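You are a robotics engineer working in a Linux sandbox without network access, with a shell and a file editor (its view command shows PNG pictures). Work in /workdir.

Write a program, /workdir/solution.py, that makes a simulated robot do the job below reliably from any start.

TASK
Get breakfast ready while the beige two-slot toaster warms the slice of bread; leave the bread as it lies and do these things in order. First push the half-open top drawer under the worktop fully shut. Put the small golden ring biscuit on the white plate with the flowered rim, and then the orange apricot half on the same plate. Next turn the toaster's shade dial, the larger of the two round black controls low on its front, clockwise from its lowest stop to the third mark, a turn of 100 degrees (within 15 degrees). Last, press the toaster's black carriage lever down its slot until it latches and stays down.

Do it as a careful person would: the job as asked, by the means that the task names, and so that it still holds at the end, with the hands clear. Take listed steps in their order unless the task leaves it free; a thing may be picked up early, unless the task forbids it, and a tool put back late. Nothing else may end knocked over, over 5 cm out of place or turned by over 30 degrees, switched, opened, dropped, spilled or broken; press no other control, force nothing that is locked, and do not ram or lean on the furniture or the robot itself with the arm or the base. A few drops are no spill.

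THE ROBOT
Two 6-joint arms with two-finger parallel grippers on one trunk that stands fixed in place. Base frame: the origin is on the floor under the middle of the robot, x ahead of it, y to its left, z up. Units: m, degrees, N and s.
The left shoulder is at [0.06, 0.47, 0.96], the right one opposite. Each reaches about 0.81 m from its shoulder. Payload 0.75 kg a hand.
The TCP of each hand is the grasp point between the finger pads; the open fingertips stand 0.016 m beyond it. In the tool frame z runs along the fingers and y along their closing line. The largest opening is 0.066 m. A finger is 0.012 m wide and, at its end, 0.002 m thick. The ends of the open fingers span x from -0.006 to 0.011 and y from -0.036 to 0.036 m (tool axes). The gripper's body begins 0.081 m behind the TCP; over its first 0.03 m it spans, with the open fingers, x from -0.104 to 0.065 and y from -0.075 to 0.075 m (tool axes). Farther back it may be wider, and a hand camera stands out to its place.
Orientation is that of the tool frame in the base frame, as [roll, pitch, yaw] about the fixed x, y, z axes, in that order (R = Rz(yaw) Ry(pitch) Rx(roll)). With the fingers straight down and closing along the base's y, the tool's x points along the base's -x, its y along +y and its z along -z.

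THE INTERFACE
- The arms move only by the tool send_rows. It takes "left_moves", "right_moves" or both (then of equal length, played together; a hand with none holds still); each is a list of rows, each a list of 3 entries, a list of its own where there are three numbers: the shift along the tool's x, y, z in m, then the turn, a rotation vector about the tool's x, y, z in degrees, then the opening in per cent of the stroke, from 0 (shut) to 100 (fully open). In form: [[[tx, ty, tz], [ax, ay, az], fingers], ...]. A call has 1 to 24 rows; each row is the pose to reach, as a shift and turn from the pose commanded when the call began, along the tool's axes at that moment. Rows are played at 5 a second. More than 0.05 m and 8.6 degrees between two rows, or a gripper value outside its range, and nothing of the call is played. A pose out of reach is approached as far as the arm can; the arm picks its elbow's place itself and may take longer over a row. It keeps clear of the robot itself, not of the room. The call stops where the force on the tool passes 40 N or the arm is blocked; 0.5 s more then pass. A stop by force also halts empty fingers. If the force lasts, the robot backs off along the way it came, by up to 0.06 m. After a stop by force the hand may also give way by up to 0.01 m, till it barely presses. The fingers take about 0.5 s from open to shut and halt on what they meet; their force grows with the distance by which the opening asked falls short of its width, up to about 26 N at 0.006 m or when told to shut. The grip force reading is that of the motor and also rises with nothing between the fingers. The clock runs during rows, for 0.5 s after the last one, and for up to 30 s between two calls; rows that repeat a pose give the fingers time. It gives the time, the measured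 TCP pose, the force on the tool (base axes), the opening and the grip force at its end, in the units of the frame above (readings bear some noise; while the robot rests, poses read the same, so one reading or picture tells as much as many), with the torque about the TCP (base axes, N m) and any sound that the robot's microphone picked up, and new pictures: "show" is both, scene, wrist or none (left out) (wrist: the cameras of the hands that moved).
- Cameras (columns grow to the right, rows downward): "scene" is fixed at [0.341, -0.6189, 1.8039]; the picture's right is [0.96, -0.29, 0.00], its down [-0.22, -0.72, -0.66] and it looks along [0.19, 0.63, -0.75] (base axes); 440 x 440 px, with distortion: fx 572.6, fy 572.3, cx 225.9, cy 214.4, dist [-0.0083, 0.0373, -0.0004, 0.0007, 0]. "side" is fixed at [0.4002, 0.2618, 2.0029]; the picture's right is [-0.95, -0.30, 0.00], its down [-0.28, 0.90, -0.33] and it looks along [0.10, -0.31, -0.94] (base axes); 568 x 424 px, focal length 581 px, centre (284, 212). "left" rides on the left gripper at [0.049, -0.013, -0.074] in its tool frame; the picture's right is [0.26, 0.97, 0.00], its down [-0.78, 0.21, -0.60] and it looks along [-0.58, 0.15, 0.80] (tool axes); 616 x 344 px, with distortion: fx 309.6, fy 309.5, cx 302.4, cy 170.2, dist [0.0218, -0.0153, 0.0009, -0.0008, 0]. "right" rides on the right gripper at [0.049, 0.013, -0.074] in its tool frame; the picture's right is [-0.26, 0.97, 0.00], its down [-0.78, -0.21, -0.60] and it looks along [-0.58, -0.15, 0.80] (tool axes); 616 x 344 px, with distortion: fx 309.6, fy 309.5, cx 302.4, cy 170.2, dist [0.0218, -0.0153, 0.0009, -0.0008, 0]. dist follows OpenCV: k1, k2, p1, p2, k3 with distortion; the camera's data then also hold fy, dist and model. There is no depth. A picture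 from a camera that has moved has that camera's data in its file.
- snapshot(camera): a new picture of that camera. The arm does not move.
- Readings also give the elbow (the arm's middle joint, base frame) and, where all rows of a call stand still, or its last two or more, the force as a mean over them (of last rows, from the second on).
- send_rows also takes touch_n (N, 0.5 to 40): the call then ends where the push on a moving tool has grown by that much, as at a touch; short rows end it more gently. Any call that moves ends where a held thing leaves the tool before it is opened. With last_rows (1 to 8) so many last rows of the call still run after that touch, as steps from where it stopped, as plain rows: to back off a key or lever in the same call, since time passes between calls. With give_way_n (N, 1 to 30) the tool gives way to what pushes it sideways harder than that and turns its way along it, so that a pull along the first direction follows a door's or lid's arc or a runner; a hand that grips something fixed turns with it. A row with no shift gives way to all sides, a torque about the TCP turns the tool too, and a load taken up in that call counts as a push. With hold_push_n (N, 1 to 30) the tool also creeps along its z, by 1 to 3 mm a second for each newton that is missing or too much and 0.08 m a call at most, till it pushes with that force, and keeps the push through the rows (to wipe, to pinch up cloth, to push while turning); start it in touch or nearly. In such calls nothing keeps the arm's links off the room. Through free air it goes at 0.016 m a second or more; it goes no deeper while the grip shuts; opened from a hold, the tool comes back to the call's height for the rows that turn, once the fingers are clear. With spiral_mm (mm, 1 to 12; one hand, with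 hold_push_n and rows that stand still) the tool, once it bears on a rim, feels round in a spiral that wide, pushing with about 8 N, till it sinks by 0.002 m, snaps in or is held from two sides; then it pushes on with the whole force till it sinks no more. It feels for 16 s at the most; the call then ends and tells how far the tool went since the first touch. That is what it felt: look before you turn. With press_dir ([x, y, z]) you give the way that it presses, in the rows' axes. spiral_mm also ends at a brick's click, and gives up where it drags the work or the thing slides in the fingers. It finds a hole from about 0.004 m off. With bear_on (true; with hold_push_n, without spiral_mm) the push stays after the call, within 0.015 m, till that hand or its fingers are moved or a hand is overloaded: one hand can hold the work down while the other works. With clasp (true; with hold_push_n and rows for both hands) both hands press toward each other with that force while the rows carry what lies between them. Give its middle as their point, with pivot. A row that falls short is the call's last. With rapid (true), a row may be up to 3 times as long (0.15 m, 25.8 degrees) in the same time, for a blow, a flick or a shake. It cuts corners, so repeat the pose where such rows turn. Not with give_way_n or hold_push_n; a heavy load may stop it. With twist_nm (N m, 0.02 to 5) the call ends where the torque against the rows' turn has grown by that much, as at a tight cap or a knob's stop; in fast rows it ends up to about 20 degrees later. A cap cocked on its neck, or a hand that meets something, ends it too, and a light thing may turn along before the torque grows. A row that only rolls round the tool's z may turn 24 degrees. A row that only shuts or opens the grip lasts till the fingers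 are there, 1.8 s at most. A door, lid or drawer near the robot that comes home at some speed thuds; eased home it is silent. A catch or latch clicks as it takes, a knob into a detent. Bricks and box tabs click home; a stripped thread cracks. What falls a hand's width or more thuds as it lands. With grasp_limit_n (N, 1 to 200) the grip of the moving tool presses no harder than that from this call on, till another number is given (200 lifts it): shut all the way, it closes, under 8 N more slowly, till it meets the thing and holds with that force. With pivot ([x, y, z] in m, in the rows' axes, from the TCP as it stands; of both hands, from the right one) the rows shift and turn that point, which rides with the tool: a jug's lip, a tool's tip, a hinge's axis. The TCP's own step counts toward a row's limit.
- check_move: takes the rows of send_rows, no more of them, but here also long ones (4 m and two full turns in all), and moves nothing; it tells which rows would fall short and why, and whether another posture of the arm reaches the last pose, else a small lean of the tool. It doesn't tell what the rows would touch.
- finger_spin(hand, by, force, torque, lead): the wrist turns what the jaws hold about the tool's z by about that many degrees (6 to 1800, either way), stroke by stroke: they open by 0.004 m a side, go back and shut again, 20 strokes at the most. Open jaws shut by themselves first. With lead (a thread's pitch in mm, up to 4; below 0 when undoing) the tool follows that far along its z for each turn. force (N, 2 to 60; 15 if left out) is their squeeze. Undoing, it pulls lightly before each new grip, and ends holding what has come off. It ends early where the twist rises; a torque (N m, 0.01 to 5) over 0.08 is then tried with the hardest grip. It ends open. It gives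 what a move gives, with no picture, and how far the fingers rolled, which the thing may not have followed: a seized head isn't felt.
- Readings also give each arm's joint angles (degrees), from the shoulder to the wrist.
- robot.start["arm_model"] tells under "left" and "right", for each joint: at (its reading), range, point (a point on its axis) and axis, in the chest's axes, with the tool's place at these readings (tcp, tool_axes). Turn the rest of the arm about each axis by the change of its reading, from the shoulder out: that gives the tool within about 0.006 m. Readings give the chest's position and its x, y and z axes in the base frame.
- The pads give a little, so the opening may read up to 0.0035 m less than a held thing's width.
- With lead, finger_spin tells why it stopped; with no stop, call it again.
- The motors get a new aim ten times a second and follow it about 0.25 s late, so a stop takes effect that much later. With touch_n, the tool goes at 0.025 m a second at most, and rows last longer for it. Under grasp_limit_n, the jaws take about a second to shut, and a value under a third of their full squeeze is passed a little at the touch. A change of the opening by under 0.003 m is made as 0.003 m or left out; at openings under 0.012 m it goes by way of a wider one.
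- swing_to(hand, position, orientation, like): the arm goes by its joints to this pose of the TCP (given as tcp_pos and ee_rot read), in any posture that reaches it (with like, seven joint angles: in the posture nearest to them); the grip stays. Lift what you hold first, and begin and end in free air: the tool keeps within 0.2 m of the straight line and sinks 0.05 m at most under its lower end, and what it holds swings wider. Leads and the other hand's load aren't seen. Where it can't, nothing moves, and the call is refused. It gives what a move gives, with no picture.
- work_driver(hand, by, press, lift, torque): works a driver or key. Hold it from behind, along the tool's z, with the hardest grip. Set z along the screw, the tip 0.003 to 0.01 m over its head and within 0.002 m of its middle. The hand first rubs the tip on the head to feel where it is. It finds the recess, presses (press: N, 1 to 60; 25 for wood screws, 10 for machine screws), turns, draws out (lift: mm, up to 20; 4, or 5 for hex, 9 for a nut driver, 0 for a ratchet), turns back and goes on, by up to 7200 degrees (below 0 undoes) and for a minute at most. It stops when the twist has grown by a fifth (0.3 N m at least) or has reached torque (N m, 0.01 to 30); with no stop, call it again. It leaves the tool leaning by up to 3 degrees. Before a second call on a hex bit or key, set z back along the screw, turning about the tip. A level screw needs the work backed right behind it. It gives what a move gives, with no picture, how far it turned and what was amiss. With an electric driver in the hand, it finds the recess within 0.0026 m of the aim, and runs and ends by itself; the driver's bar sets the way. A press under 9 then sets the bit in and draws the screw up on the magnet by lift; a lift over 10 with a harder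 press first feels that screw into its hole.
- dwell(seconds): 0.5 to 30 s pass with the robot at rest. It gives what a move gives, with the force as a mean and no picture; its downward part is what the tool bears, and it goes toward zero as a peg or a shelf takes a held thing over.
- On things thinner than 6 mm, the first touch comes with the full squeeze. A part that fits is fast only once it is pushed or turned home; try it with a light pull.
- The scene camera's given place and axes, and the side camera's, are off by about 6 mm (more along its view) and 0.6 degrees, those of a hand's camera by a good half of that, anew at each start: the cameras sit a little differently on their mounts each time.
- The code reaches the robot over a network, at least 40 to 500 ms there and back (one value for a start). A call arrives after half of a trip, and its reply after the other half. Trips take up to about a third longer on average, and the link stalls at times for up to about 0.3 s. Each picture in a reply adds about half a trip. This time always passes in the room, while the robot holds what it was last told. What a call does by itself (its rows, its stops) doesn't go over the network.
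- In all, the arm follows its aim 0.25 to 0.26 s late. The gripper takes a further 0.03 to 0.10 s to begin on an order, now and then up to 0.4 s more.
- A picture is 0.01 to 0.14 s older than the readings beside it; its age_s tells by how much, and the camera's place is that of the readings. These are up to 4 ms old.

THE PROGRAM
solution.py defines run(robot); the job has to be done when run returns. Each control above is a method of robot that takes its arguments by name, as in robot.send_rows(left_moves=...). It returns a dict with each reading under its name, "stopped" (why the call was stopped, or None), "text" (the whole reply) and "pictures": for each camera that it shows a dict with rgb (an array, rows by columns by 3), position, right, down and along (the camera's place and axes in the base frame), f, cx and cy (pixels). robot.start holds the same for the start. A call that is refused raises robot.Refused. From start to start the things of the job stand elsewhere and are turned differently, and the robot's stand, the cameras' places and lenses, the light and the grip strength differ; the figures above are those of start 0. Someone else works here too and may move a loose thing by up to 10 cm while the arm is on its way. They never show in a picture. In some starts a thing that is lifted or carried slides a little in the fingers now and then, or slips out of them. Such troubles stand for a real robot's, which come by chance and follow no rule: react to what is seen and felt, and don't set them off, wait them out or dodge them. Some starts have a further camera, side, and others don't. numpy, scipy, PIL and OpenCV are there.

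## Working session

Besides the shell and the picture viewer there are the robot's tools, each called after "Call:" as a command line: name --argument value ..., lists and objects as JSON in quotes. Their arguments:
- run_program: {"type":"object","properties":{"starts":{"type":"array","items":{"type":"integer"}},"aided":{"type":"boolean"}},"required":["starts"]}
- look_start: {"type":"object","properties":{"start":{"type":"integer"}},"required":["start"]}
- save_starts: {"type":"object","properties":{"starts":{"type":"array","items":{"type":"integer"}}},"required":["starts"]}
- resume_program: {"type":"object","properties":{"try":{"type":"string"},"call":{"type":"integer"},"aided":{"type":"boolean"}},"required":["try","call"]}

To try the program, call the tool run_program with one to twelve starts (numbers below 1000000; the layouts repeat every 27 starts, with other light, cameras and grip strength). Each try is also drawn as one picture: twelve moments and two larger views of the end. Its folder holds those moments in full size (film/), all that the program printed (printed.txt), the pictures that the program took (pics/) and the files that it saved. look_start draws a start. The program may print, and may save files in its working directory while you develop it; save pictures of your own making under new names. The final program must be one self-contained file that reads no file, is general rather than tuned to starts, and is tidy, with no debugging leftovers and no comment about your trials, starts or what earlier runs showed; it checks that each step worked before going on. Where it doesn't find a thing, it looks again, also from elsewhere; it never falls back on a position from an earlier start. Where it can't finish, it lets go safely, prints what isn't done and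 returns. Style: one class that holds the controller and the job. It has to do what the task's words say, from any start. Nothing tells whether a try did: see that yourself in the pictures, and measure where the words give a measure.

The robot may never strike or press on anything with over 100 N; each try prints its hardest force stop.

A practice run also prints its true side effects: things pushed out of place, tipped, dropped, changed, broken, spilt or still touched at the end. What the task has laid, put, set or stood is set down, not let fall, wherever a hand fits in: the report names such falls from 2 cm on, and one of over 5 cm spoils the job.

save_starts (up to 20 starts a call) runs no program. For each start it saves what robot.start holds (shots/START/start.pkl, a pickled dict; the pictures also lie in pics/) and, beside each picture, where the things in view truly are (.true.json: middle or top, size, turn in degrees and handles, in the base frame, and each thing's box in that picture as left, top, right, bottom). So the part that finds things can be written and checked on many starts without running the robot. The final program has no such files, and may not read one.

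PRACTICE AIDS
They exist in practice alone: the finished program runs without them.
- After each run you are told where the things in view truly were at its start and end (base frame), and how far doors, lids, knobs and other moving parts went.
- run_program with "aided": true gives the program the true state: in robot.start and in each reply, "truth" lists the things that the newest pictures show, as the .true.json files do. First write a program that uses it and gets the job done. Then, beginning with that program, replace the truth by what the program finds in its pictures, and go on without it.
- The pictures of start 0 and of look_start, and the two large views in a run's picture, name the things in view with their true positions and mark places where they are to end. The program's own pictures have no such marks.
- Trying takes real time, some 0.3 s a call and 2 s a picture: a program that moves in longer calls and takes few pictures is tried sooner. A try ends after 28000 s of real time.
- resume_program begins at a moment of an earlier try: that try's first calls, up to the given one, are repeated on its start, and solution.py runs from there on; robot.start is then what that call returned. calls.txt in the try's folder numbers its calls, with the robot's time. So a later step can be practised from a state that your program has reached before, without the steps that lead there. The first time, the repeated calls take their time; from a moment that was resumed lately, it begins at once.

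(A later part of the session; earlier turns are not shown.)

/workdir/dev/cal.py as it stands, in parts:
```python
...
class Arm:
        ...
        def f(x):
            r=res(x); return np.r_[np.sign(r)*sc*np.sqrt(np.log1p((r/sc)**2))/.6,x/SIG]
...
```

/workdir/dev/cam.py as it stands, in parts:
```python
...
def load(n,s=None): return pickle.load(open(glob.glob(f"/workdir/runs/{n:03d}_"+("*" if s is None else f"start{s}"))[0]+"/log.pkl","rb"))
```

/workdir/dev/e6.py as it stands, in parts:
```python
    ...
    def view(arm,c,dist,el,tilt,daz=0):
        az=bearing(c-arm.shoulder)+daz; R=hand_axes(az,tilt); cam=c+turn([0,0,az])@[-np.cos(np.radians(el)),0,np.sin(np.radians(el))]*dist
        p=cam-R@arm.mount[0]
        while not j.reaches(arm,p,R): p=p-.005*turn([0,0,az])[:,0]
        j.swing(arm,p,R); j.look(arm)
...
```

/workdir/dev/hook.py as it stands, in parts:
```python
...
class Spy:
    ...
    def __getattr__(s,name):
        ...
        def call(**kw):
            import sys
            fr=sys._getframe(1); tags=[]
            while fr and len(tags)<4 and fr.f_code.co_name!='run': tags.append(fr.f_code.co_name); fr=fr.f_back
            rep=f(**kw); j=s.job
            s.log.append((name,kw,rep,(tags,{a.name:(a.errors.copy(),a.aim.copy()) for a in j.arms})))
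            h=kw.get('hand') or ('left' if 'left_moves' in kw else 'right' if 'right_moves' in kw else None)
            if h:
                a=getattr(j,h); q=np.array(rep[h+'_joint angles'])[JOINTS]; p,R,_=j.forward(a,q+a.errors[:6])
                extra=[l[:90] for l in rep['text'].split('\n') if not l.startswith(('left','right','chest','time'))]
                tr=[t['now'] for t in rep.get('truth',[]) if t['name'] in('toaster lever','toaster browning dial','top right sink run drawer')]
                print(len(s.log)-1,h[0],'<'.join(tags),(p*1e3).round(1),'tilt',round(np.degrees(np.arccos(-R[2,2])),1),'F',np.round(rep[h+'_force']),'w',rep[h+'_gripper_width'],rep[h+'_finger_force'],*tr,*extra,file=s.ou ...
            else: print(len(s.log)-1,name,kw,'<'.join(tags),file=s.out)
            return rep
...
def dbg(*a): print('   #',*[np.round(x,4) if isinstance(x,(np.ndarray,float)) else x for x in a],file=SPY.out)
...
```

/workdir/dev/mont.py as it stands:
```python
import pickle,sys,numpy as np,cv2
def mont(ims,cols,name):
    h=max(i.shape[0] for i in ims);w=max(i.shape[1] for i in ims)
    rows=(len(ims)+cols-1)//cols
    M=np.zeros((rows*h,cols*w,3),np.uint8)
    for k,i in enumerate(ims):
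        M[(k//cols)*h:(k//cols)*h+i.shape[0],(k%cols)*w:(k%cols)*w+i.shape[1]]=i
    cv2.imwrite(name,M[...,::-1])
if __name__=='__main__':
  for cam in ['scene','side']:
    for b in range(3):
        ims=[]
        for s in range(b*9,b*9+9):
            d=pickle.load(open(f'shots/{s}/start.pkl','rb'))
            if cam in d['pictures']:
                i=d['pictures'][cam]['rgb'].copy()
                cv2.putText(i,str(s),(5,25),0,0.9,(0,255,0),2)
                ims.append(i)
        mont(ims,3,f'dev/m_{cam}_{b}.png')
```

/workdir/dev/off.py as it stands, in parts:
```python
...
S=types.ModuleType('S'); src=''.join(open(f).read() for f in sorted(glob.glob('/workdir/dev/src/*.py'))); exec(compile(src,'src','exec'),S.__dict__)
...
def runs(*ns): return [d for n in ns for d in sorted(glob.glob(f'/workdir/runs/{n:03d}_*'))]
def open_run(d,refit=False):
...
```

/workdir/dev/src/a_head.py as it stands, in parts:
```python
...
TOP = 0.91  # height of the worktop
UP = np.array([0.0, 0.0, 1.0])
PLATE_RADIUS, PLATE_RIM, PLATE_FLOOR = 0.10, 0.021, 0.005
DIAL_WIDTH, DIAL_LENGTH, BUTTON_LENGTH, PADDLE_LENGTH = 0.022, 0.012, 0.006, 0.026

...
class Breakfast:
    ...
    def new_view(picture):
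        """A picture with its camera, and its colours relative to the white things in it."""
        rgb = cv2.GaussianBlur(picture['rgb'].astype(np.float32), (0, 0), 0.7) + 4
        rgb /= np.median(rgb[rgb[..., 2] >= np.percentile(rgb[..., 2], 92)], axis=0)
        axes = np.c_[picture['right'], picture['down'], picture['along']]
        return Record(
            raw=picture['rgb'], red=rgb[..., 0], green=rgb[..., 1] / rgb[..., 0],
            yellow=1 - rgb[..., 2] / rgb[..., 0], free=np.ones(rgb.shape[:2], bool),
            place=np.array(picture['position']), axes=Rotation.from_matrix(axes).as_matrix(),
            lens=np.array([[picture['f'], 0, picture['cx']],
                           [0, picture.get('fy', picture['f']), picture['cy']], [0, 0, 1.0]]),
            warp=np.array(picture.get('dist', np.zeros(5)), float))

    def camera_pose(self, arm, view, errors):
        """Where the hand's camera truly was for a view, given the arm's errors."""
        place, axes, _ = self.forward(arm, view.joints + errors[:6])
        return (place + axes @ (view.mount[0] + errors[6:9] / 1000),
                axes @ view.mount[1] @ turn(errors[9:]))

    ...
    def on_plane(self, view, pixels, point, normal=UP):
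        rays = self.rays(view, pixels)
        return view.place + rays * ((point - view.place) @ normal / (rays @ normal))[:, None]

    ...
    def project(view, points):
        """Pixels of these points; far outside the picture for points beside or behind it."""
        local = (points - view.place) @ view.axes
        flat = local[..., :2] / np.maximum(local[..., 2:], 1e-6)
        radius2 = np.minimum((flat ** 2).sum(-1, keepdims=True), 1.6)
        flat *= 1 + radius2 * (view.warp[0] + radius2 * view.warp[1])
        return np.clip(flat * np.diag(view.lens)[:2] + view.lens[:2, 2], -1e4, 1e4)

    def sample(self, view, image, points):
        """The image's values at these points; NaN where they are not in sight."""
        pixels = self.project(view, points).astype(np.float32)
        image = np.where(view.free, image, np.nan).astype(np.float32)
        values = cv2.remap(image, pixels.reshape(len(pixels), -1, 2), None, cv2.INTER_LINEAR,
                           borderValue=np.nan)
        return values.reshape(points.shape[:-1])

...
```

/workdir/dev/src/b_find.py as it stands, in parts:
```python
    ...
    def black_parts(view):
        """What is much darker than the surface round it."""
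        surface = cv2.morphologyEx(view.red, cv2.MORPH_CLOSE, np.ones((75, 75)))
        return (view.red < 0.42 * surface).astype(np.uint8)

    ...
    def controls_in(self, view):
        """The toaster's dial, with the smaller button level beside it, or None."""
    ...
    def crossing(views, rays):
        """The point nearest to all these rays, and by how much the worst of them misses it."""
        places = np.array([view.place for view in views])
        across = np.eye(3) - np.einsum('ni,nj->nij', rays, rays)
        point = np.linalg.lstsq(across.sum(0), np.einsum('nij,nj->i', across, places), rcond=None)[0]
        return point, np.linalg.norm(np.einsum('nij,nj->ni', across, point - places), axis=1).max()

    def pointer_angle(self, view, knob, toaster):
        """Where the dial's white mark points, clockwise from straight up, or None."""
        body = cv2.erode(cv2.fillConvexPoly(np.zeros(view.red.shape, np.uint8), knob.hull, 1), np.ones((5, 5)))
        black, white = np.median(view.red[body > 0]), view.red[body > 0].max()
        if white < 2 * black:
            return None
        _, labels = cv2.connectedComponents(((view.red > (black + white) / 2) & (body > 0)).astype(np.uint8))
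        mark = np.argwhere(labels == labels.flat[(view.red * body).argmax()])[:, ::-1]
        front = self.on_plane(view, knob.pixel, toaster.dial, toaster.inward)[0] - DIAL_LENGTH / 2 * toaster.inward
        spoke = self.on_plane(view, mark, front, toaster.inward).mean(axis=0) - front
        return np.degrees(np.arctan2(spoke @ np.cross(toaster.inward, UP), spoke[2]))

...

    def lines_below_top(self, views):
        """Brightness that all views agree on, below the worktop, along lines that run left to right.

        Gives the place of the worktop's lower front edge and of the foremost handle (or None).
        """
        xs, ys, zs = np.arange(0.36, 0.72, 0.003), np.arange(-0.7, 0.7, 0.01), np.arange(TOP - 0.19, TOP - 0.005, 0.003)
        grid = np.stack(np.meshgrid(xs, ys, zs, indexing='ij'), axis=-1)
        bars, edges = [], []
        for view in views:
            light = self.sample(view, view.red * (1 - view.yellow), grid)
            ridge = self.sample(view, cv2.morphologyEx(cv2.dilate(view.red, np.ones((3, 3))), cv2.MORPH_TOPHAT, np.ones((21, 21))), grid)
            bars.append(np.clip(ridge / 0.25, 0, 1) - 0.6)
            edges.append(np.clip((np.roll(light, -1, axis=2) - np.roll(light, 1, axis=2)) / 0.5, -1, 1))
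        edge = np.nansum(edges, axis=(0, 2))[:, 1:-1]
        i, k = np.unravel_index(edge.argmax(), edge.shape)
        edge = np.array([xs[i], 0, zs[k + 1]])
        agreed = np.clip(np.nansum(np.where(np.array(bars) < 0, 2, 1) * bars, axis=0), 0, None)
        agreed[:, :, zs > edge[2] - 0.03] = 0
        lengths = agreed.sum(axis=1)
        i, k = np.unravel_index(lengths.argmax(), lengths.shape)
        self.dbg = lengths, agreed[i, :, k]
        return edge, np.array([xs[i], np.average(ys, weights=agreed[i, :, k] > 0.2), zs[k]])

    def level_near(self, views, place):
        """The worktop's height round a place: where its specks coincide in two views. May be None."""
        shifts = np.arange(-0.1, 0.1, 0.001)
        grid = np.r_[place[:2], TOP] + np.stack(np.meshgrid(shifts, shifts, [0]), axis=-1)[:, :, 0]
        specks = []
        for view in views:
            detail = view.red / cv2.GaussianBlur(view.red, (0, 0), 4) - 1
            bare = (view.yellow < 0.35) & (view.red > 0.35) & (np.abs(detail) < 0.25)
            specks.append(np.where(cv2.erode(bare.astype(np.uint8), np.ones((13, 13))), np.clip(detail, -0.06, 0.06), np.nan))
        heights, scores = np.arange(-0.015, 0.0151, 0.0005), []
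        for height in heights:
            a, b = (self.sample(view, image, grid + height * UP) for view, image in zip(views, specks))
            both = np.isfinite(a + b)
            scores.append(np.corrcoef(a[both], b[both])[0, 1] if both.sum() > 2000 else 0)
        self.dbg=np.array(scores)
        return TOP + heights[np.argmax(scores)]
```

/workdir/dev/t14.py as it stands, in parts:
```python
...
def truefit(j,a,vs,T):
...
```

```bash
cd /workdir; cut -c1-190 runs/006_start9/out.txt | sed -n '5,24p;50,75p'
```

```text
5 move [ 441.3 -204.3  836.6] [1.3 1.7 1.6] lag [ 0.2  0.1  0.5  0.5 -0.6 -0.5] F [-7. -8.  8.] w 0.0 17.1 0.09 0.0 -0.0
6 move [ 490.9 -204.   836.4] [0.9 2.  1.4] lag [ 0.2  0.2  0.6  0.4 -0.1  0.3] F [-9. -6.  8.] w 0.0 17.3 0.09 0.0 -0.0
7 shove [ 501.  -204.7  836.3]  lag [0.2 0.2 0.7 0.4 0.1 0.4] F [-9. -7.  7.] w 0.0 17.4 0.09 0.0 -0.0
8 shove [ 510.5 -204.5  835.9]  lag [0.1 0.1 0.8 0.3 0.  0.4] F [-10.  -8.   7.] w 0.0 17.6 0.09 0.0 -0.0
9 shove [ 519.4 -204.4  836.4]  lag [ 0.3 -0.   0.9  0.6  0.1  0.3] F [-15.  -9.  10.] w 0.0 17.1 0.083 0.0 -0.0
10 shove [ 529.4 -203.7  835.4]  lag [ 0.3  0.1  0.9  0.5 -0.   0.4] F [-16.  -8.  10.] w 0.0 17.4 0.0726 0.0 -0.0
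11 shove [ 539.4 -203.8  835.6]  lag [0.2 0.  0.9 0.4 0.1 0.4] F [-17.  -9.   9.] w 0.0 17.5 0.0628 0.0 -0.0
12 shove [ 549.4 -203.6  834.5]  lag [0.3 0.2 0.9 0.5 0.1 0.3] F [-17. -10.  10.] w 0.0 17.0 0.0526 0.0 -0.0
13 shove [ 559.4 -202.3  834.1]  lag [0.3 0.3 0.7 0.5 0.1 0.3] F [-16.  -9.  10.] w 0.0 16.8 0.0422 0.0 -0.0
14 shove [ 569.2 -202.9  833.9]  lag [ 0.3  0.2  0.9  0.6 -0.   0.3] F [-17.  -9.   9.] w 0.0 16.8 0.0328 0.0 -0.0
15 shove [ 579.3 -202.1  834.8]  lag [0.3 0.1 0.8 0.5 0.  0.3] F [-17.  -9.   8.] w 0.0 17.1 0.0225 0.0 -0.0
16 shove [ 589.2 -201.9  834.4]  lag [0.3 0.1 0.9 0.3 0.  0.3] F [-15.  -8.   7.] w 0.0 17.6 0.0125 0.0 -0.0
17 shove [ 600.  -202.8  833.1]  lag [0.1 0.3 0.8 0.3 0.  0.4] F [-13.  -7.   7.] w 0.0 17.1 0.0 0.0 -0.0 heard: click
18 shove [ 602.  -199.8  832.7]  lag [0. 0. 0. 0. 0. 0.] F [-0.  1. -0.] w 0.0 0.1 -0.0 0.0 -0.0 stops so far: 1, the hardest at 44 N stopped in row 2 (right hand): the force on the tool pas
19 shove [ 602.  -198.5  831.5]  lag [0. 0. 0. 0. 0. 0.] F [-5. -1.  1.] w 0.0008 1.5 -0.0 0.0 -0.0 stops so far: 2, the hardest at 44 N stopped in row 2 (right hand): the force on the tool 
20 shove [ 602.  -196.3  830.6]  lag [0. 0. 0. 0. 0. 0.] F [-5. -0.  1.] w 0.0013 1.1 -0.0 0.0 -0.0 stops so far: 3, the hardest at 50 N stopped in row 2 (right hand): the force on the tool 
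21 shove [ 601.8 -193.3  830.3]  lag [0. 0. 0. 0. 0. 0.] F [ 1.  1. -1.] w 0.0 0.0 0.0 0.0 -0.0 stops so far: 4, the hardest at 50 N stopped in row 2 (right hand): the force on the tool pass
22 shove [ 602.3 -193.1  829.4]  lag [0. 0. 0. 0. 0. 0.] F [-3. -0.  2.] w 0.0008 1.4 -0.0 0.0 -0.0 stops so far: 5, the hardest at 50 N stopped in row 2 (right hand): the force on the tool 
23 move [ 423.8 -217.3  853.5] [ 3.8  2.7 13.5] lag [-0.3  1.1 -0.1 -1.6  0.1  1.1] F [ 10.   8. -10.] w 0.0659 0.1 0.0 0.0 -0.0 stops so far: 5, the hardest at 50 N
24 move [ 363.2 -217.8  913.9] [ 3.2  2.2 13.9] lag [ 0.   0.9  1.  -2.  -0.4  1.5] F [  1.  -1. -10.] w 0.0659 0.0 0.0 0.0 -0.0 stops so far: 5, the hardest at 50 N
50 shove [ 627.6 -268.8  973.9]  lag [-0.1  1.4  1.   1.4 -0.2 -1.6] F [ -1.   0. -10.] w 0.0659 0.0 0.0 0.0 -0.0 stops so far: 5, the hardest at 50 N
51 move [ 576.6 -201.9 1067.2] [-3.4 -1.9 17.2] lag [-0.2  0.7  1.4  0.3 -0.7 -0.4] F [ 2. -2. -9.] w 0.0 17.2 0.0 0.0 -0.0 stops so far: 5, the hardest at 50 N
52 move [ 593.8 -122.3 1123.7] [-6.2 -2.3 13.7] lag [ 0.1 -1.9  2.7 -0.9 -1.1  1.2] F [-18. -16. -10.] w 0.0 17.4 0.0 0.0 -0.0 stops so far: 5, the hardest at 50 N
53 move [ 662.5 -121.4 1122.4] [-5.5 -1.4 17.4] lag [ 0.3 -3.2  5.  -0.8 -2.2  1. ] F [-23. -18.  -9.] w 0.0 17.4 0.0 0.0 -0.0 stops so far: 5, the hardest at 50 N
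54 shove [ 664.6 -119.5 1100. ]  lag [ 0.3 -1.   2.6 -0.5 -1.2  0.3] F [17. 14.  8.] w 0.0 17.1 0.0 0.0 -0.0 stops so far: 5, the hardest at 50 N
55 shove [ 665.4 -118.7 1083.8]  lag [ 0.3 -0.1  1.9 -0.4 -0.9  0.1] F [27. 22. 11.] w 0.0 17.8 0.0 0.0 -0.0 stops so far: 5, the hardest at 50 N
56 shove [ 665.2 -119.1 1082.8]  lag [ 0.3 -0.3  0.9 -0.4 -0.7 -0.1] F [24. 18. 12.] w 0.0 17.3 0.0 0.0 -0.0 stops so far: 5, the hardest at 50 N
57 shove [ 664.1 -119.  1078.8]  lag [ 0.4 -0.7  0.8 -0.7 -0.7  0.1] F [21. 18. 13.] w 0.0 17.2 0.0 0.0 0.0024 stops so far: 5, the hardest at 50 N
58 shove [ 663.7 -118.9 1074.3]  lag [ 0.4 -1.   0.6 -0.7 -0.7  0.1] F [19. 15. 14.] w 0.0 17.4 0.0 0.0 0.0071 stops so far: 5, the hardest at 50 N
59 shove [ 663.5 -119.3 1069.1]  lag [ 0.4 -1.3  0.4 -0.8 -0.7  0. ] F [18. 15. 15.] w 0.0 17.8 0.0 0.0 0.012 stops so far: 5, the hardest at 50 N
60 shove [ 663.1 -119.2 1062.8]  lag [ 0.4 -1.6  0.5 -0.8 -0.9  0.1] F [16. 14. 15.] w 0.0 17.2 0.0 0.0 0.0174 stops so far: 5, the hardest at 50 N
61 shove [ 662.7 -118.7 1057.1]  lag [ 0.5 -1.8  0.1 -1.  -0.5  0.1] F [13. 13. 15.] w 0.0 17.1 0.0 0.0 0.0222 stops so far: 5, the hardest at 50 N
62 shove [ 662.7 -118.5 1051.6]  lag [ 0.5 -2.  -0.1 -1.  -0.5  0. ] F [ 9. 11. 17.] w 0.0 17.2 0.0 0.0 0.0273 stops so far: 5, the hardest at 50 N
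63 shove [ 662.3 -118.8 1046. ]  lag [ 0.5 -2.5  0.1 -1.1 -0.6  0.2] F [ 6. 10. 18.] w 0.0 17.2 0.0 0.0 0.0316 stops so far: 5, the hardest at 50 N
64 shove [ 662.7 -122.3 1014.9]  lag [ 0.2 -1.5  1.1 -0.6 -0.3  0.3] F [3. 3. 6.] w 0.0 17.8 0.0 0.0 -0.0 stops so far: 5, the hardest at 50 N
65 shove [ 662.9 -122.2 1005.5]  lag [ 0.2 -1.5  1.  -0.7 -0.3  0.4] F [4. 3. 6.] w 0.0 17.5 0.0 0.0 -0.0 stops so far: 5, the hardest at 50 N
66 shove [ 663.  -122.2  995.4]  lag [ 0.2 -1.5  1.  -0.7 -0.2  0.4] F [3. 3. 6.] w 0.0 16.6 0.0 0.0 -0.0 stops so far: 5, the hardest at 50 N
67 shove [ 663.4 -121.9  986.2]  lag [ 0.2 -1.4  0.7 -0.7 -0.2  0.3] F [4. 4. 6.] w 0.0 17.1 0.0 0.0 -0.0 stops so far: 5, the hardest at 50 N
68 shove [ 663.3 -121.9  974.2]  lag [ 0.2 -1.3  0.8 -0.7 -0.2  0.3] F [3. 3. 6.] w 0.0 17.9 0.0 0.0 -0.0 stops so far: 5, the hardest at 50 N
69 shove [ 663.5 -121.7  965.7]  lag [ 0.2 -1.4  0.7 -0.7 -0.1  0.4] F [3. 3. 6.] w 0.0 17.8 0.0 0.0 -0.0 stops so far: 5, the hardest at 50 N
70 move [ 641.7 -123.1  997.7] [-1.9 -1.3 12. ] lag [-0.2  1.2  0.5  0.4 -0.6 -0.7] F [22. 15. -2.] w 0.0 17.7 0.0 0.0 -0.0 stops so far: 5, the hardest at 50 N
71 move [ 567.7 -150.5 1033.3] [-2.3 -0.5 13.3] lag [-0.   1.2  0.4 -0.6 -0.7  0.2] F [16. 15. -1.] w 0.0659 0.0 0.0 0.0 -0.0 stops so far: 5, the hardest at 50 N
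```

```bash
cd /workdir/dev; cat > t21.py <<'E'
from off import *
from mont import mont
ims=[]
for d in runs(9,10)[:6]:
    j,V,T,L=open_run(d); R=V['right']
    C=[j.controls_in(v) for v in R]; ok=[i for i in range(len(R)) if C[i]]
    dial,m=j.crossing([R[i] for i in ok],np.array([C[i].dial.ray for i in ok]))
    for i in(12,13):
        v=R[i]; a=np.arange(.05,-.05,-.0008); b=np.arange(.16,-.02,-.0008)
        G=dial+[-.01,.03,0]+a[None,:,None]*[0,1,0]+b[:,None,None]*S.UP
        P=j.project(v,G).astype(np.float32)
        ims.append(cv2.remap(v.raw,P,None,cv2.INTER_CUBIC)); ims.append(cv2.cvtColor(cv2.remap(j.black_parts(v)*255,P,None,cv2.INTER_LINEAR),cv2.COLOR_GRAY2RGB))
mont(ims,12,'/workdir/dev/a.png')
E
python3 t21.py
```

```text
(no output)
```

View /workdir/dev/a.png

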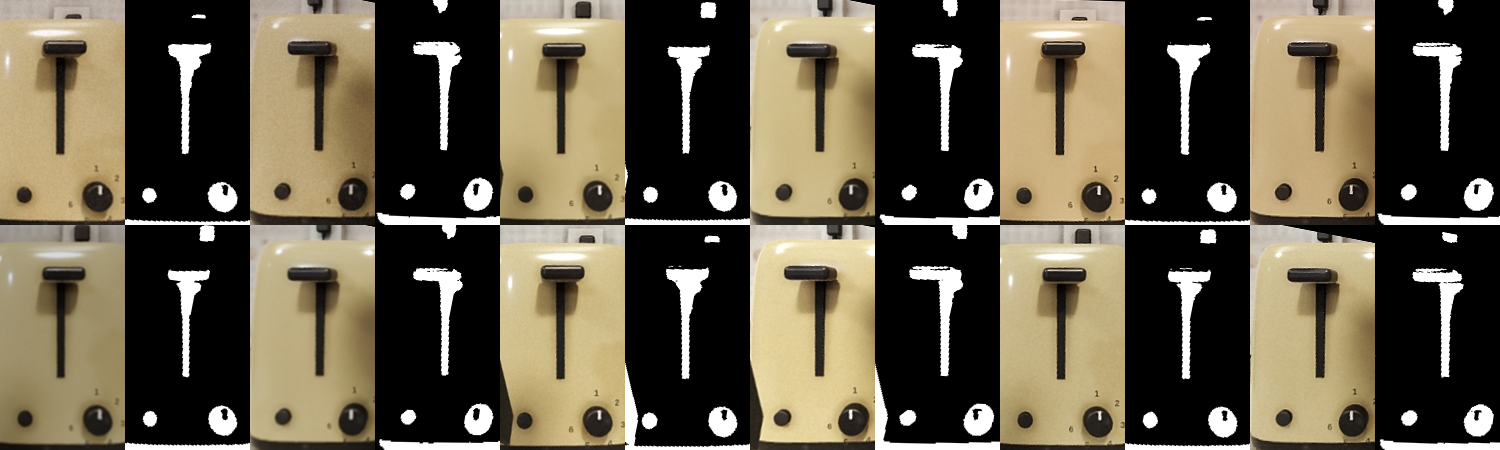

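```bash
cd /workdir/dev; python3 - <<'E'
import re
p='src/b_find.py'; s=open(p).read()
a=s.index('    def pointer_angle'); b=s.index('    def lines_below_top')
s=s[:a]+'''    def on_front(self, view, image, point, lefts, ups):
        """The image laid onto the plane through a point along the toaster's front, and that grid."""
        left = np.cross(UP, self.toaster.inward)
        grid = point + lefts[None, :, None] * left + ups[:, None, None] * UP
        return self.sample(view, image, grid), grid

    def pointer_in(self, view, knob):
        """Where the dial's white mark points, clockwise from straight up, or None."""
        inward = self.toaster.inward
        middle = self.on_plane(view, knob.pixel, self.toaster.dial - 0.002 * inward, inward)[0]
        steps = np.arange(-0.008, 0.00801, 0.0002)
        face, _ = self.on_front(view, view.red, middle - 0.004 * inward, -steps, steps)
        right, up = np.meshgrid(steps, steps)
        face = np.where(np.hypot(right, up) < 0.008, face, np.nan)
        black, white = np.nanmedian(face), np.nanmax(face)
        if not white > 2 * black:
            return None
        _, labels = cv2.connectedComponents((face > (black + white) / 2).astype(np.uint8))
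        mark = labels == labels.flat[np.nanargmax(face)]
        self.dbg = face, mark
        return np.degrees(np.arctan2(right[mark].mean(), up[mark].mean()))

    def paddle_in(self, view):
        """The middle of the lever's paddle, a colourless bar on the beige front, or None."""
        plane = self.toaster.dial - PADDLE_LEAD * self.toaster.inward
        tint, grid = self.on_front(view, view.yellow, plane, np.arange(-0.05, 0.09, 0.001),
                                   np.arange(0.015, 0.17, 0.001))
        beige = np.nan_to_num(np.clip(tint / np.nanpercentile(tint, 60), 0, 1), nan=0.5)
        bar, frame = cv2.blur(beige, (31, 9)), cv2.blur(beige, (45, 23))
        scores = (frame - bar) / (1 - 31 * 9 / (45 * 23))
        self.dbg = scores
        return grid.reshape(-1, 3)[scores.argmax()] if scores.max() > 0.3 else None

'''+s[b:]
open(p,'w').write(s)
p='src/a_head.py'; s=open(p).read()
s=s.replace("DIAL_WIDTH, DIAL_LENGTH, BUTTON_LENGTH, PADDLE_LENGTH = 0.022, 0.012, 0.006, 0.026","DIAL_WIDTH, DIAL_LENGTH, BUTTON_LENGTH = 0.022, 0.012, 0.006\nPADDLE_LEAD = 0.012  # how much farther out than the dial's middle the paddle's middle is")
s=s.replace("picture['cx']]","picture['cx'] - 0.5]").replace("picture['cy']]","picture['cy'] - 0.5]")
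open(p,'w').write(s)
E
cat > t22.py <<'E'
from off import *
from mont import mont
ims=[]
for d in runs(9,10):
    j,V,T,L=open_run(d,True); R=V['right']
    C=[j.controls_in(v) for v in R]; ok=[i for i in range(len(R)) if C[i]]
    dial,m=j.crossing([R[i] for i in ok],np.array([C[i].dial.ray for i in ok])); j.toaster=S.Record(dial=dial,inward=np.array([1.,0,0]))
    sv=[i for i in ok if i<9]; d2,m2=j.crossing([R[i] for i in sv],np.array([C[i].dial.ray for i in sv])); b2,m3=j.crossing([R[i] for i in sv],np.array([C[i].button.ray for i in sv]))
    print(d[-7:],ok,((dial-T['toaster browning dial']['centre'])*1e3).round(1),round(m*1e3,1),((d2-dial)*1e3).round(1),round(m2*1e3,1),((b2-d2)*1e3).round(1))
    for i in(12,13):
        p=j.paddle_in(R[i]); sc=j.dbg; k=np.unravel_index(sc.argmax(),sc.shape); s2=sc.copy(); s2[max(0,k[0]-12):k[0]+12]=0
        print('  ',None if p is None else ((p-dial)*1e3).round(1),sc.max().round(2),s2.max().round(2),end='')
    for i in ok:
        if i>=12: print('  ',round(j.pointer_in(R[i],C[i].dial),1),end=''); f,m=j.dbg; ims.append(np.dstack([np.nan_to_num(f)*255]*2+[np.nan_to_num(f)*255*~m]).clip(0,255).astype(np.uint8)[::-1].copy())
    print()
mont(ims,10,'/workdir/dev/a.png')
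E
python3 t22.py
```

```text
start13 [4, 5, 7, 9, 10, 12, 13] [ 11.3 -16.1   0.5] 1.6 [-1.1 -0.1  0.5] 0.3 [ 3.6 60.   0.7]
   [-12.  40. 134.] 0.39 0.28   [-12.  33. 124.] 0.58 0.39   12.0   -13.7
start10 [4, 5, 7, 9, 10, 11, 12, 13] [ 4.5 -1.4  2.5] 0.6 [0.5 0.3 0. ] 0.3 [ 2.9 59.9 -0.2]
   [-12.  31. 136.] 0.51 0.46   [-12.  33. 122.] 0.66 0.44   10.1   -14.0
start11 [4, 5, 7, 9, 12, 13] [10.5 -6.4  2. ] 0.9 [ 0.2  0.3 -0.1] 0.4 [ 3.7 60.2  0.1]
   [-12.  36. 132.] 0.38 0.28   [-12.  32. 123.] 0.61 0.45   8.4   -14.5
start14 [4, 5, 7, 9, 12, 13] [ 9.7 -3.3 -3.6] 1.2 [ 0.7  0.5 -0.5] 0.9 [ 2.8 60.2  0.1]
   [-12.  32. 137.] 0.52 0.45   [-12.  32. 123.] 0.66 0.47   10.4   -13.5
start17 [5, 7, 9, 10, 11, 12, 13] [-0.3 10.6 -0.4] 1.1 [ 1.   0.5 -0.6] 0.4 [ 1.7 60.1  0.1]
   [-12.  29. 135.] 0.39 0.35   [-12.  34. 123.] 0.61 0.44   8.0   -13.5
start20 [4, 5, 7, 12, 13] [ 5.  -6.4  5.9] 0.7 [0.1 0.1 0.3] 0.4 [ 3.  60.   0.1]
   [-12.  31. 136.] 0.5 0.44   [-12.  32. 122.] 0.6 0.38   9.8   -12.1
_start8 [5, 7, 9, 13] [-9.8 15.5  3. ] 0.7 [0.1 0.4 0.3] 0.1 [ 1.9 59.8 -0.4]
   [-12.  34. 133.] 0.36 0.35   [-12.  33. 122.] 0.6 0.4   -12.2
```

View /workdir/dev/a.png

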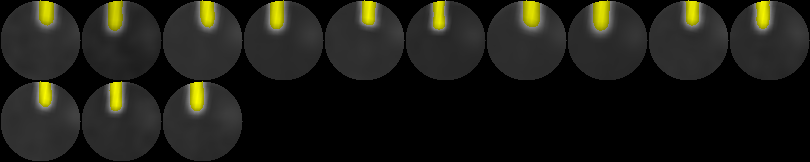

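```bash
cd /workdir/dev; python3 - <<'E'
p='src/b_find.py'; s=open(p).read()
a=s.index('    def pointer_in'); b=s.index('    def lines_below_top')
s=s[:a]+'''    def pointer_in(self, view, knob):
        """Where the dial's white mark points, clockwise from straight up, or None."""
        inward = self.toaster.inward
        middle = self.on_plane(view, knob.pixel, self.toaster.dial, inward)[0] - MARK_LEAD * inward
        steps = np.arange(-0.008, 0.00801, 0.0002)
        face, _ = self.on_front(view, view.red, middle, -steps, steps)
        right, up = np.meshgrid(steps, steps)
        face = np.where(np.hypot(right, up) < 0.008, np.nan_to_num(face), 0)
        black, white = np.median(face), face.max()
        if white <= 2 * black:
            return None
        _, labels = cv2.connectedComponents((face > (black + white) / 2).astype(np.uint8))
        mark = labels == labels.flat[face.argmax()]
        self.dbg = face, mark
        return np.degrees(np.arctan2(right[mark].mean(), up[mark].mean()))

    def paddle_in(self, view):
        """The middle of the lever's paddle, a black bar with beige all round it, or None."""
        plane = self.toaster.dial - PADDLE_LEAD * self.toaster.inward
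        colour, grid = self.on_front(view, view.yellow * view.red, plane,
                                     np.arange(-0.05, 0.09, 0.001), np.arange(0.01, 0.17, 0.001))
        if np.isfinite(colour).mean() < 0.3:
            return None
        beige = np.nan_to_num(np.clip(colour / np.nanpercentile(colour, 60), 0, 0.7), nan=0.35) / 0.7
        bar, end = cv2.blur(beige, (31, 9)), cv2.blur(beige, (7, 9))
        sides = [np.roll(bar, shift, axis=0) for shift in (-11, 11)]
        sides += [np.roll(end, shift, axis=1) for shift in (-23, 23)]
        scores = (np.mean(sides, axis=0) + np.min(sides, axis=0)) / 2 - bar
        self.dbg = scores, beige
        return grid.reshape(-1, 3)[scores.argmax()] if scores.max() > 0.3 else None

'''+s[b:]
open(p,'w').write(s)
p='src/a_head.py'; s=open(p).read()
s=s.replace("PADDLE_LEAD = 0.012  # how much farther out than the dial's middle the paddle's middle is","MARK_LEAD, PADDLE_LEAD = 0.0085, 0.012  # how much farther out than the dial's middle they are")
open(p,'w').write(s)
E
sed -i 's/sc=j.dbg;/sc,bg=j.dbg; ims.append(cv2.cvtColor((bg[::-1,::-1]*255).astype(np.uint8),8));/; s/open_run(d,True)/open_run(d)/; s/; f,m=j.dbg.*$//' t22.py; python3 t22.py | grep -v start
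```

```text
   [-12.  28. 121.] 0.42 0.36   [-12.  33. 122.] 0.73 0.31   -1.4   -3.3
   [-12.  29. 119.] 0.59 0.4   [-12.  33. 121.] 0.75 0.32   -0.3   -0.9
   [-12. -48.  96.] 0.43 0.34   [-12.  32. 121.] 0.73 0.33   -2.4   -1.4
   [-12.  29. 120.] 0.58 0.42   [-12.  33. 122.] 0.77 0.32   -0.1   -0.9
   [-12.  31. 121.] 0.41 0.36   [-12.  34. 122.] 0.74 0.31   -0.1   2.6
   [-12.  29. 119.] 0.56 0.4   [-12.  32. 120.] 0.75 0.26   -1.4   0.9
   [-12. -44. 100.] 0.39 0.36   [-12.  33. 120.] 0.75 0.3   3.7
```

View /workdir/dev/a.png

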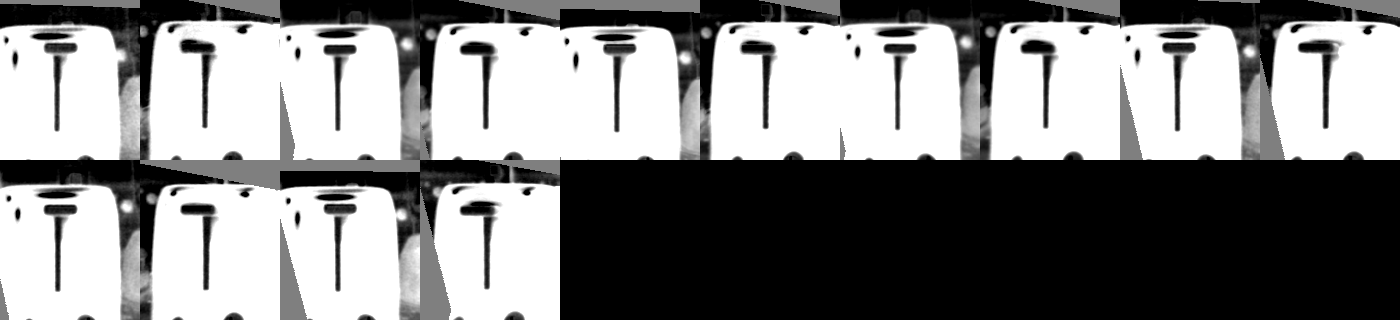

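```bash
cd /workdir/dev; python3 - <<'E'
p='src/b_find.py'; s=open(p).read()
a=s.index('    def paddle_in'); b=s.index('    def lines_below_top')
s=s[:a]+'''    def paddle_in(self, view):
        """The middle of the lever's paddle, a black bar with beige all round it, or None."""
        plane = self.toaster.dial - PADDLE_LEAD * self.toaster.inward
        lefts, ups = np.arange(-0.04, 0.09, 0.001), np.arange(0.01, 0.16, 0.001)
        lit, grid = self.on_front(view, view.red * (1 + view.yellow), plane, lefts, ups)
        if np.isfinite(lit).mean() < 0.3:
            return None
        beige = np.nan_to_num(np.interp(lit / np.nanpercentile(lit, 60), [0.2, 0.55], [0, 1]), nan=0.5)
        bar, end = cv2.blur(beige, (31, 9)), cv2.blur(beige, (7, 9))
        sides = [np.roll(bar, shift, axis=0) for shift in (-11, 11)]
        sides += [np.roll(end, shift, axis=1) for shift in (-23, 23)]
        scores = (np.mean(sides, axis=0) + np.min(sides, axis=0)) / 2 - bar
        self.dbg = scores, beige
        return grid.reshape(-1, 3)[scores.argmax()] if scores.max() > 0.4 else None

'''+s[b:]
open(p,'w').write(s)
E
python3 t22.py | grep -v start
```

```text
   [-12.  29. 120.] 0.63 0.23   [-12.  32. 121.] 0.67 0.47   -1.4   -3.3
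   [-12.  30. 118.] 0.6 0.29   [-12.  33. 119.] 0.67 0.44   -0.3   -0.9
   [-12.  30. 119.] 0.66 0.22   [-12.  32. 120.] 0.68 0.47   -2.4   -1.4
   [-12.  30. 119.] 0.57 0.31   [-12.  32. 120.] 0.66 0.45   -0.1   -0.9
   [-12.  30. 120.] 0.65 0.22   [-12.  34. 121.] 0.68 0.43   -0.1   2.6
   [-12.  29. 118.] 0.63 0.27   [-12.  33. 119.] 0.67 0.29   -1.4   0.9
   [-12.  29. 119.] 0.63 0.3   [-12.  33. 118.] 0.64 0.42   3.7
```

```bash
cd /workdir/dev; python3 - <<'E'
p='src/b_find.py'; s=open(p).read()
a=s.index('    def lines_below_top'); b=s.index('    def level_near')
s=s[:a]+'''    def edge_in(self, views, y):
        """The white worktop's front edge over the dark cabinets: its x at this y, and its skew."""
        xs, ys = np.arange(0.35, 0.8, 0.001), np.arange(-0.8, 0.8, 0.02)
        grid = np.stack(np.meshgrid(xs, ys, [TOP - 0.04]), axis=-1)[:, :, 0]
        points, slants = [], []
        for view in views:
            light = cv2.blur(self.sample(view, view.red * (1 - view.yellow), grid).clip(0, 0.6), (1, 1))
            steps = np.nan_to_num(sum(np.roll(light, -n, 1) - np.roll(light, n, 1) for n in range(1, 9)) / 8)
            found = grid[np.arange(len(ys)), steps.argmax(axis=1)][steps.max(axis=1) > 0.2]
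            points += list(found)
            slants += list((found - view.place)[:, 0] / (found - view.place)[:, 2])
        if len(points) < 40:
            raise RuntimeError("the worktop's edge is not in sight")
        points = np.array(points)
        terms = np.c_[np.ones(len(points)), points[:, 1] - y, np.negative(slants)]
        fit = np.array([np.median(points[:, 0]), 0, 0])
        for scale in (0.01, 0.003, 0.001):
            fit = least_squares(lambda f: terms @ f - points[:, 0], fit, loss='cauchy', f_scale=scale).x
        self.dbg = fit, len(points), (np.abs(terms @ fit - points[:, 0]) < .002).mean()
        return fit[0], np.degrees(fit[1])

    def handle_in(self, views, edge):
        """The middle of the foremost bar handle under the worktop, where all views show it; or None."""
        xs, ys = np.arange(edge - 0.25, edge + 0.06, 0.003), np.arange(-0.7, 0.7, 0.01)
        zs = np.arange(TOP - 0.16, TOP - 0.07, 0.003)
        grid = np.stack(np.meshgrid(xs, ys, zs, indexing='ij'), axis=-1)
        votes = 0
        for view in views:
            bright = cv2.dilate(view.red, np.ones((3, 3)))
            thin = cv2.morphologyEx(bright, cv2.MORPH_TOPHAT, np.ones((21, 21)))
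            votes += np.nan_to_num(np.interp(self.sample(view, thin, grid), [0, 0.15, 0.25], [-1.2, 0, 0.4]))
        votes = np.clip(votes, 0, None)
        lengths = votes.sum(axis=1)
        i, k = np.unravel_index(lengths.argmax(), lengths.shape)
        self.dbg = lengths, votes[i, :, k]
        if (votes[i, :, k] > 0.5).sum() < 6:
            return None
        return np.array([xs[i], np.median(ys[votes[i, :, k] > 0.5]), zs[k]])

'''+s[b:]
open(p,'w').write(s)
E
cat > t23.py <<'E'
from off import *
from t14 import truefit
for d in runs(9,10):
    j,V,T,L=open_run(d,True)
    for a in j.arms:
        et=truefit(j,a,V[a.name],T); t0=time.time()
        x,sk=j.edge_in(a.survey,a.shoulder[1]); f,n,fr=j.dbg
        print(d[-7:],a.name,'x %.4f dz %.4f'%(x,f[2]),'J0 %.2f true %.2f'%(a.errors[0]+sk,et[0]),n,fr.round(2),round(time.time()-t0,2),end=' ')
        a.errors[0]+=sk
        for v in a.survey: v.place,v.axes=j.camera_pose(a,v,a.errors)
        h=j.handle_in(a.survey,x); print(None if h is None else ((h-T['top right sink run drawer']['handles'][0])*1e3).round(),j.dbg[0].max().round(1),(j.dbg[1]>.5).sum(),round(time.time()-t0,2))
E
python3 t23.py
```

```text
Traceback (most recent call last):
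  File "/workdir/dev/t23.py", line 7, in <module>
    x,sk=j.edge_in(a.survey,a.shoulder[1]); f,n,fr=j.dbg
         ~~~~~~~~~^^^^^^^^^^^^^^^^^^^^^^^^
  File "src", line 461, in edge_in
RuntimeError: the worktop's edge is not in sight
```

```bash
cd /workdir/dev; sed -i 's/light = cv2.blur(self.sample(view, view.red \* (1 - view.yellow), grid).clip(0, 0.6), (1, 1))/light = self.sample(view, view.red * (1 - view.yellow), grid).clip(0, 0.6)/' src/b_find.py; python3 t23.py
```

```text
start13 left x 0.5752 dz 0.0004 J0 0.12 true -0.17 212 0.75 0.05 [ 99. 181.  14.] 12.4 8 0.62
start13 right x 0.5757 dz 0.0013 J0 1.40 true 1.55 197 0.66 0.05 [ 10.   6. -16.] 26.6 21 0.59
start10 left x 0.5773 dz -0.0007 J0 -1.16 true 1.42 236 0.7 0.04 None 12.6 5 0.37
start10 right x 0.5780 dz 0.0033 J0 0.03 true 0.26 215 0.59 0.03 [ 3.  1. -1.] 38.4 20 0.36
start11 left x 0.5752 dz -0.0008 J0 -0.67 true 0.70 208 0.7 0.03 None 7.3 5 0.37
start11 right x 0.5808 dz 0.0023 J0 0.68 true 0.78 214 0.62 0.03 [-0.  1.  5.] 30.0 20 0.36
start14 left x 0.5667 dz 0.0006 J0 0.46 true -0.91 228 0.63 0.03 None 6.0 3 0.35
start14 right x 0.5794 dz -0.0021 J0 0.33 true 0.57 191 0.6 0.03 [ 1.  1. -4.] 26.9 20 0.35
start17 left x 0.5687 dz -0.0016 J0 -0.00 true -0.41 212 0.68 0.04 [ 93. 181.  14.] 9.4 6 0.37
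start17 right x 0.5758 dz 0.0013 J0 -0.69 true -0.80 221 0.56 0.03 [ 1.  6. -1.] 40.7 21 0.35
start20 left x 0.5708 dz 0.0009 J0 -1.60 true 1.37 222 0.7 0.04 None 5.8 2 0.41
start20 right x 0.5757 dz 0.0058 J0 0.64 true 0.64 198 0.69 0.05 [ 1.  1. -1.] 26.5 20 0.49
_start8 left x 0.5692 dz 0.0029 J0 -0.79 true 0.66 224 0.66 0.04 None 5.5 2 0.44
_start8 right x 0.5714 dz 0.0037 J0 -1.42 true -1.48 212 0.62 0.04 [-7.  1.  5.] 35.3 20 0.38
```

```bash
cd /workdir/dev; python3 - <<'E'
import cv2,glob,numpy as np,pickle
from mont import mont
ims=[]
for n in (5,32,13):
    st=pickle.load(open(f'/workdir/shots/{n}/start.pkl','rb'))
    print(n,list(st['pictures']))
    if 'side' in st['pictures']: ims.append(cv2.resize(st['pictures']['side']['rgb'][0:300,100:400],None,fx=2,fy=2,interpolation=cv2.INTER_CUBIC))
f=sorted(glob.glob('/workdir/runs/009_start13/pics/*left.png'))
ims.append(cv2.resize(np.ascontiguousarray(cv2.imread(f[-2])[::-1,::-1,::-1]),None,fx=1,fy=1))
mont(ims[:1]+ims[-1:],2,'/workdir/dev/a.png')
L=pickle.load(open('/workdir/runs/006_start9/log.pkl','rb')); print({k:v for k,v in L[17][1].items() if k in('heard','stopped')},{k:v for k,v in L[18][1].items() if k in('heard','stopped')},list(L[18][1]))
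print(st['arm_model']['left']['axis'],st['arm_model']['right']['axis'],st['arm_model']['left']['range'])
E
```

```text
5 ['scene', 'right', 'left', 'side']
32 ['scene', 'right', 'left', 'side']
13 ['scene', 'right', 'left', 'side']
{'stopped': None, 'heard': 'click'} {'stopped': 'stopped in row 2 (right hand): the force on the tool passed its limit at 44 N (the readings are from after the stop); the commanded pose is now the measured one'} ['stopped', 'text', 'time', 'left_tcp_pos', 'left_ee_rot', 'left_force', 'left_torque', 'left_gripper_width', 'left_finger_force', 'left_joint angles', 'left_elbow', 'right_tcp_pos', 'right_ee_rot', 'right_force', 'right_torque', 'right_gripper_width', 'right_finger_force', 'right_joint angles', 'right_elbow', "right joints allow a turn about the tool's z of", 'chest position', 'chest axes', 'stops so far', 'stopped in row 2 (right hand)', 'truth', 'pictures']
[[0.0, 0.0, -1.0], [-0.0007, 1.0, 0.0], [0.0, 0.0, 0.0], [-0.0007, 1.0, 0.0], [-0.9488, -0.0007, -0.3157], [-0.0008, 1.0, 0.0003], [0.0089, -0.0003, 1.0]] [[0.0, 0.0, 1.0], [0.0008, 1.0, 0.0], [0.0, 0.0, 0.0], [0.0008, 1.0, 0.0], [0.9489, -0.0008, 0.3156], [0.0003, 1.0, 0.0015], [-0.009, 0.0015, -1.0]] [[-175.0, 175.0], [-104.0, 70.0], [0.0, 0.0], [2.0, 178.0], [-175.0, 175.0], [-105.0, 126.0], [-175.0, 175.0]]
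```

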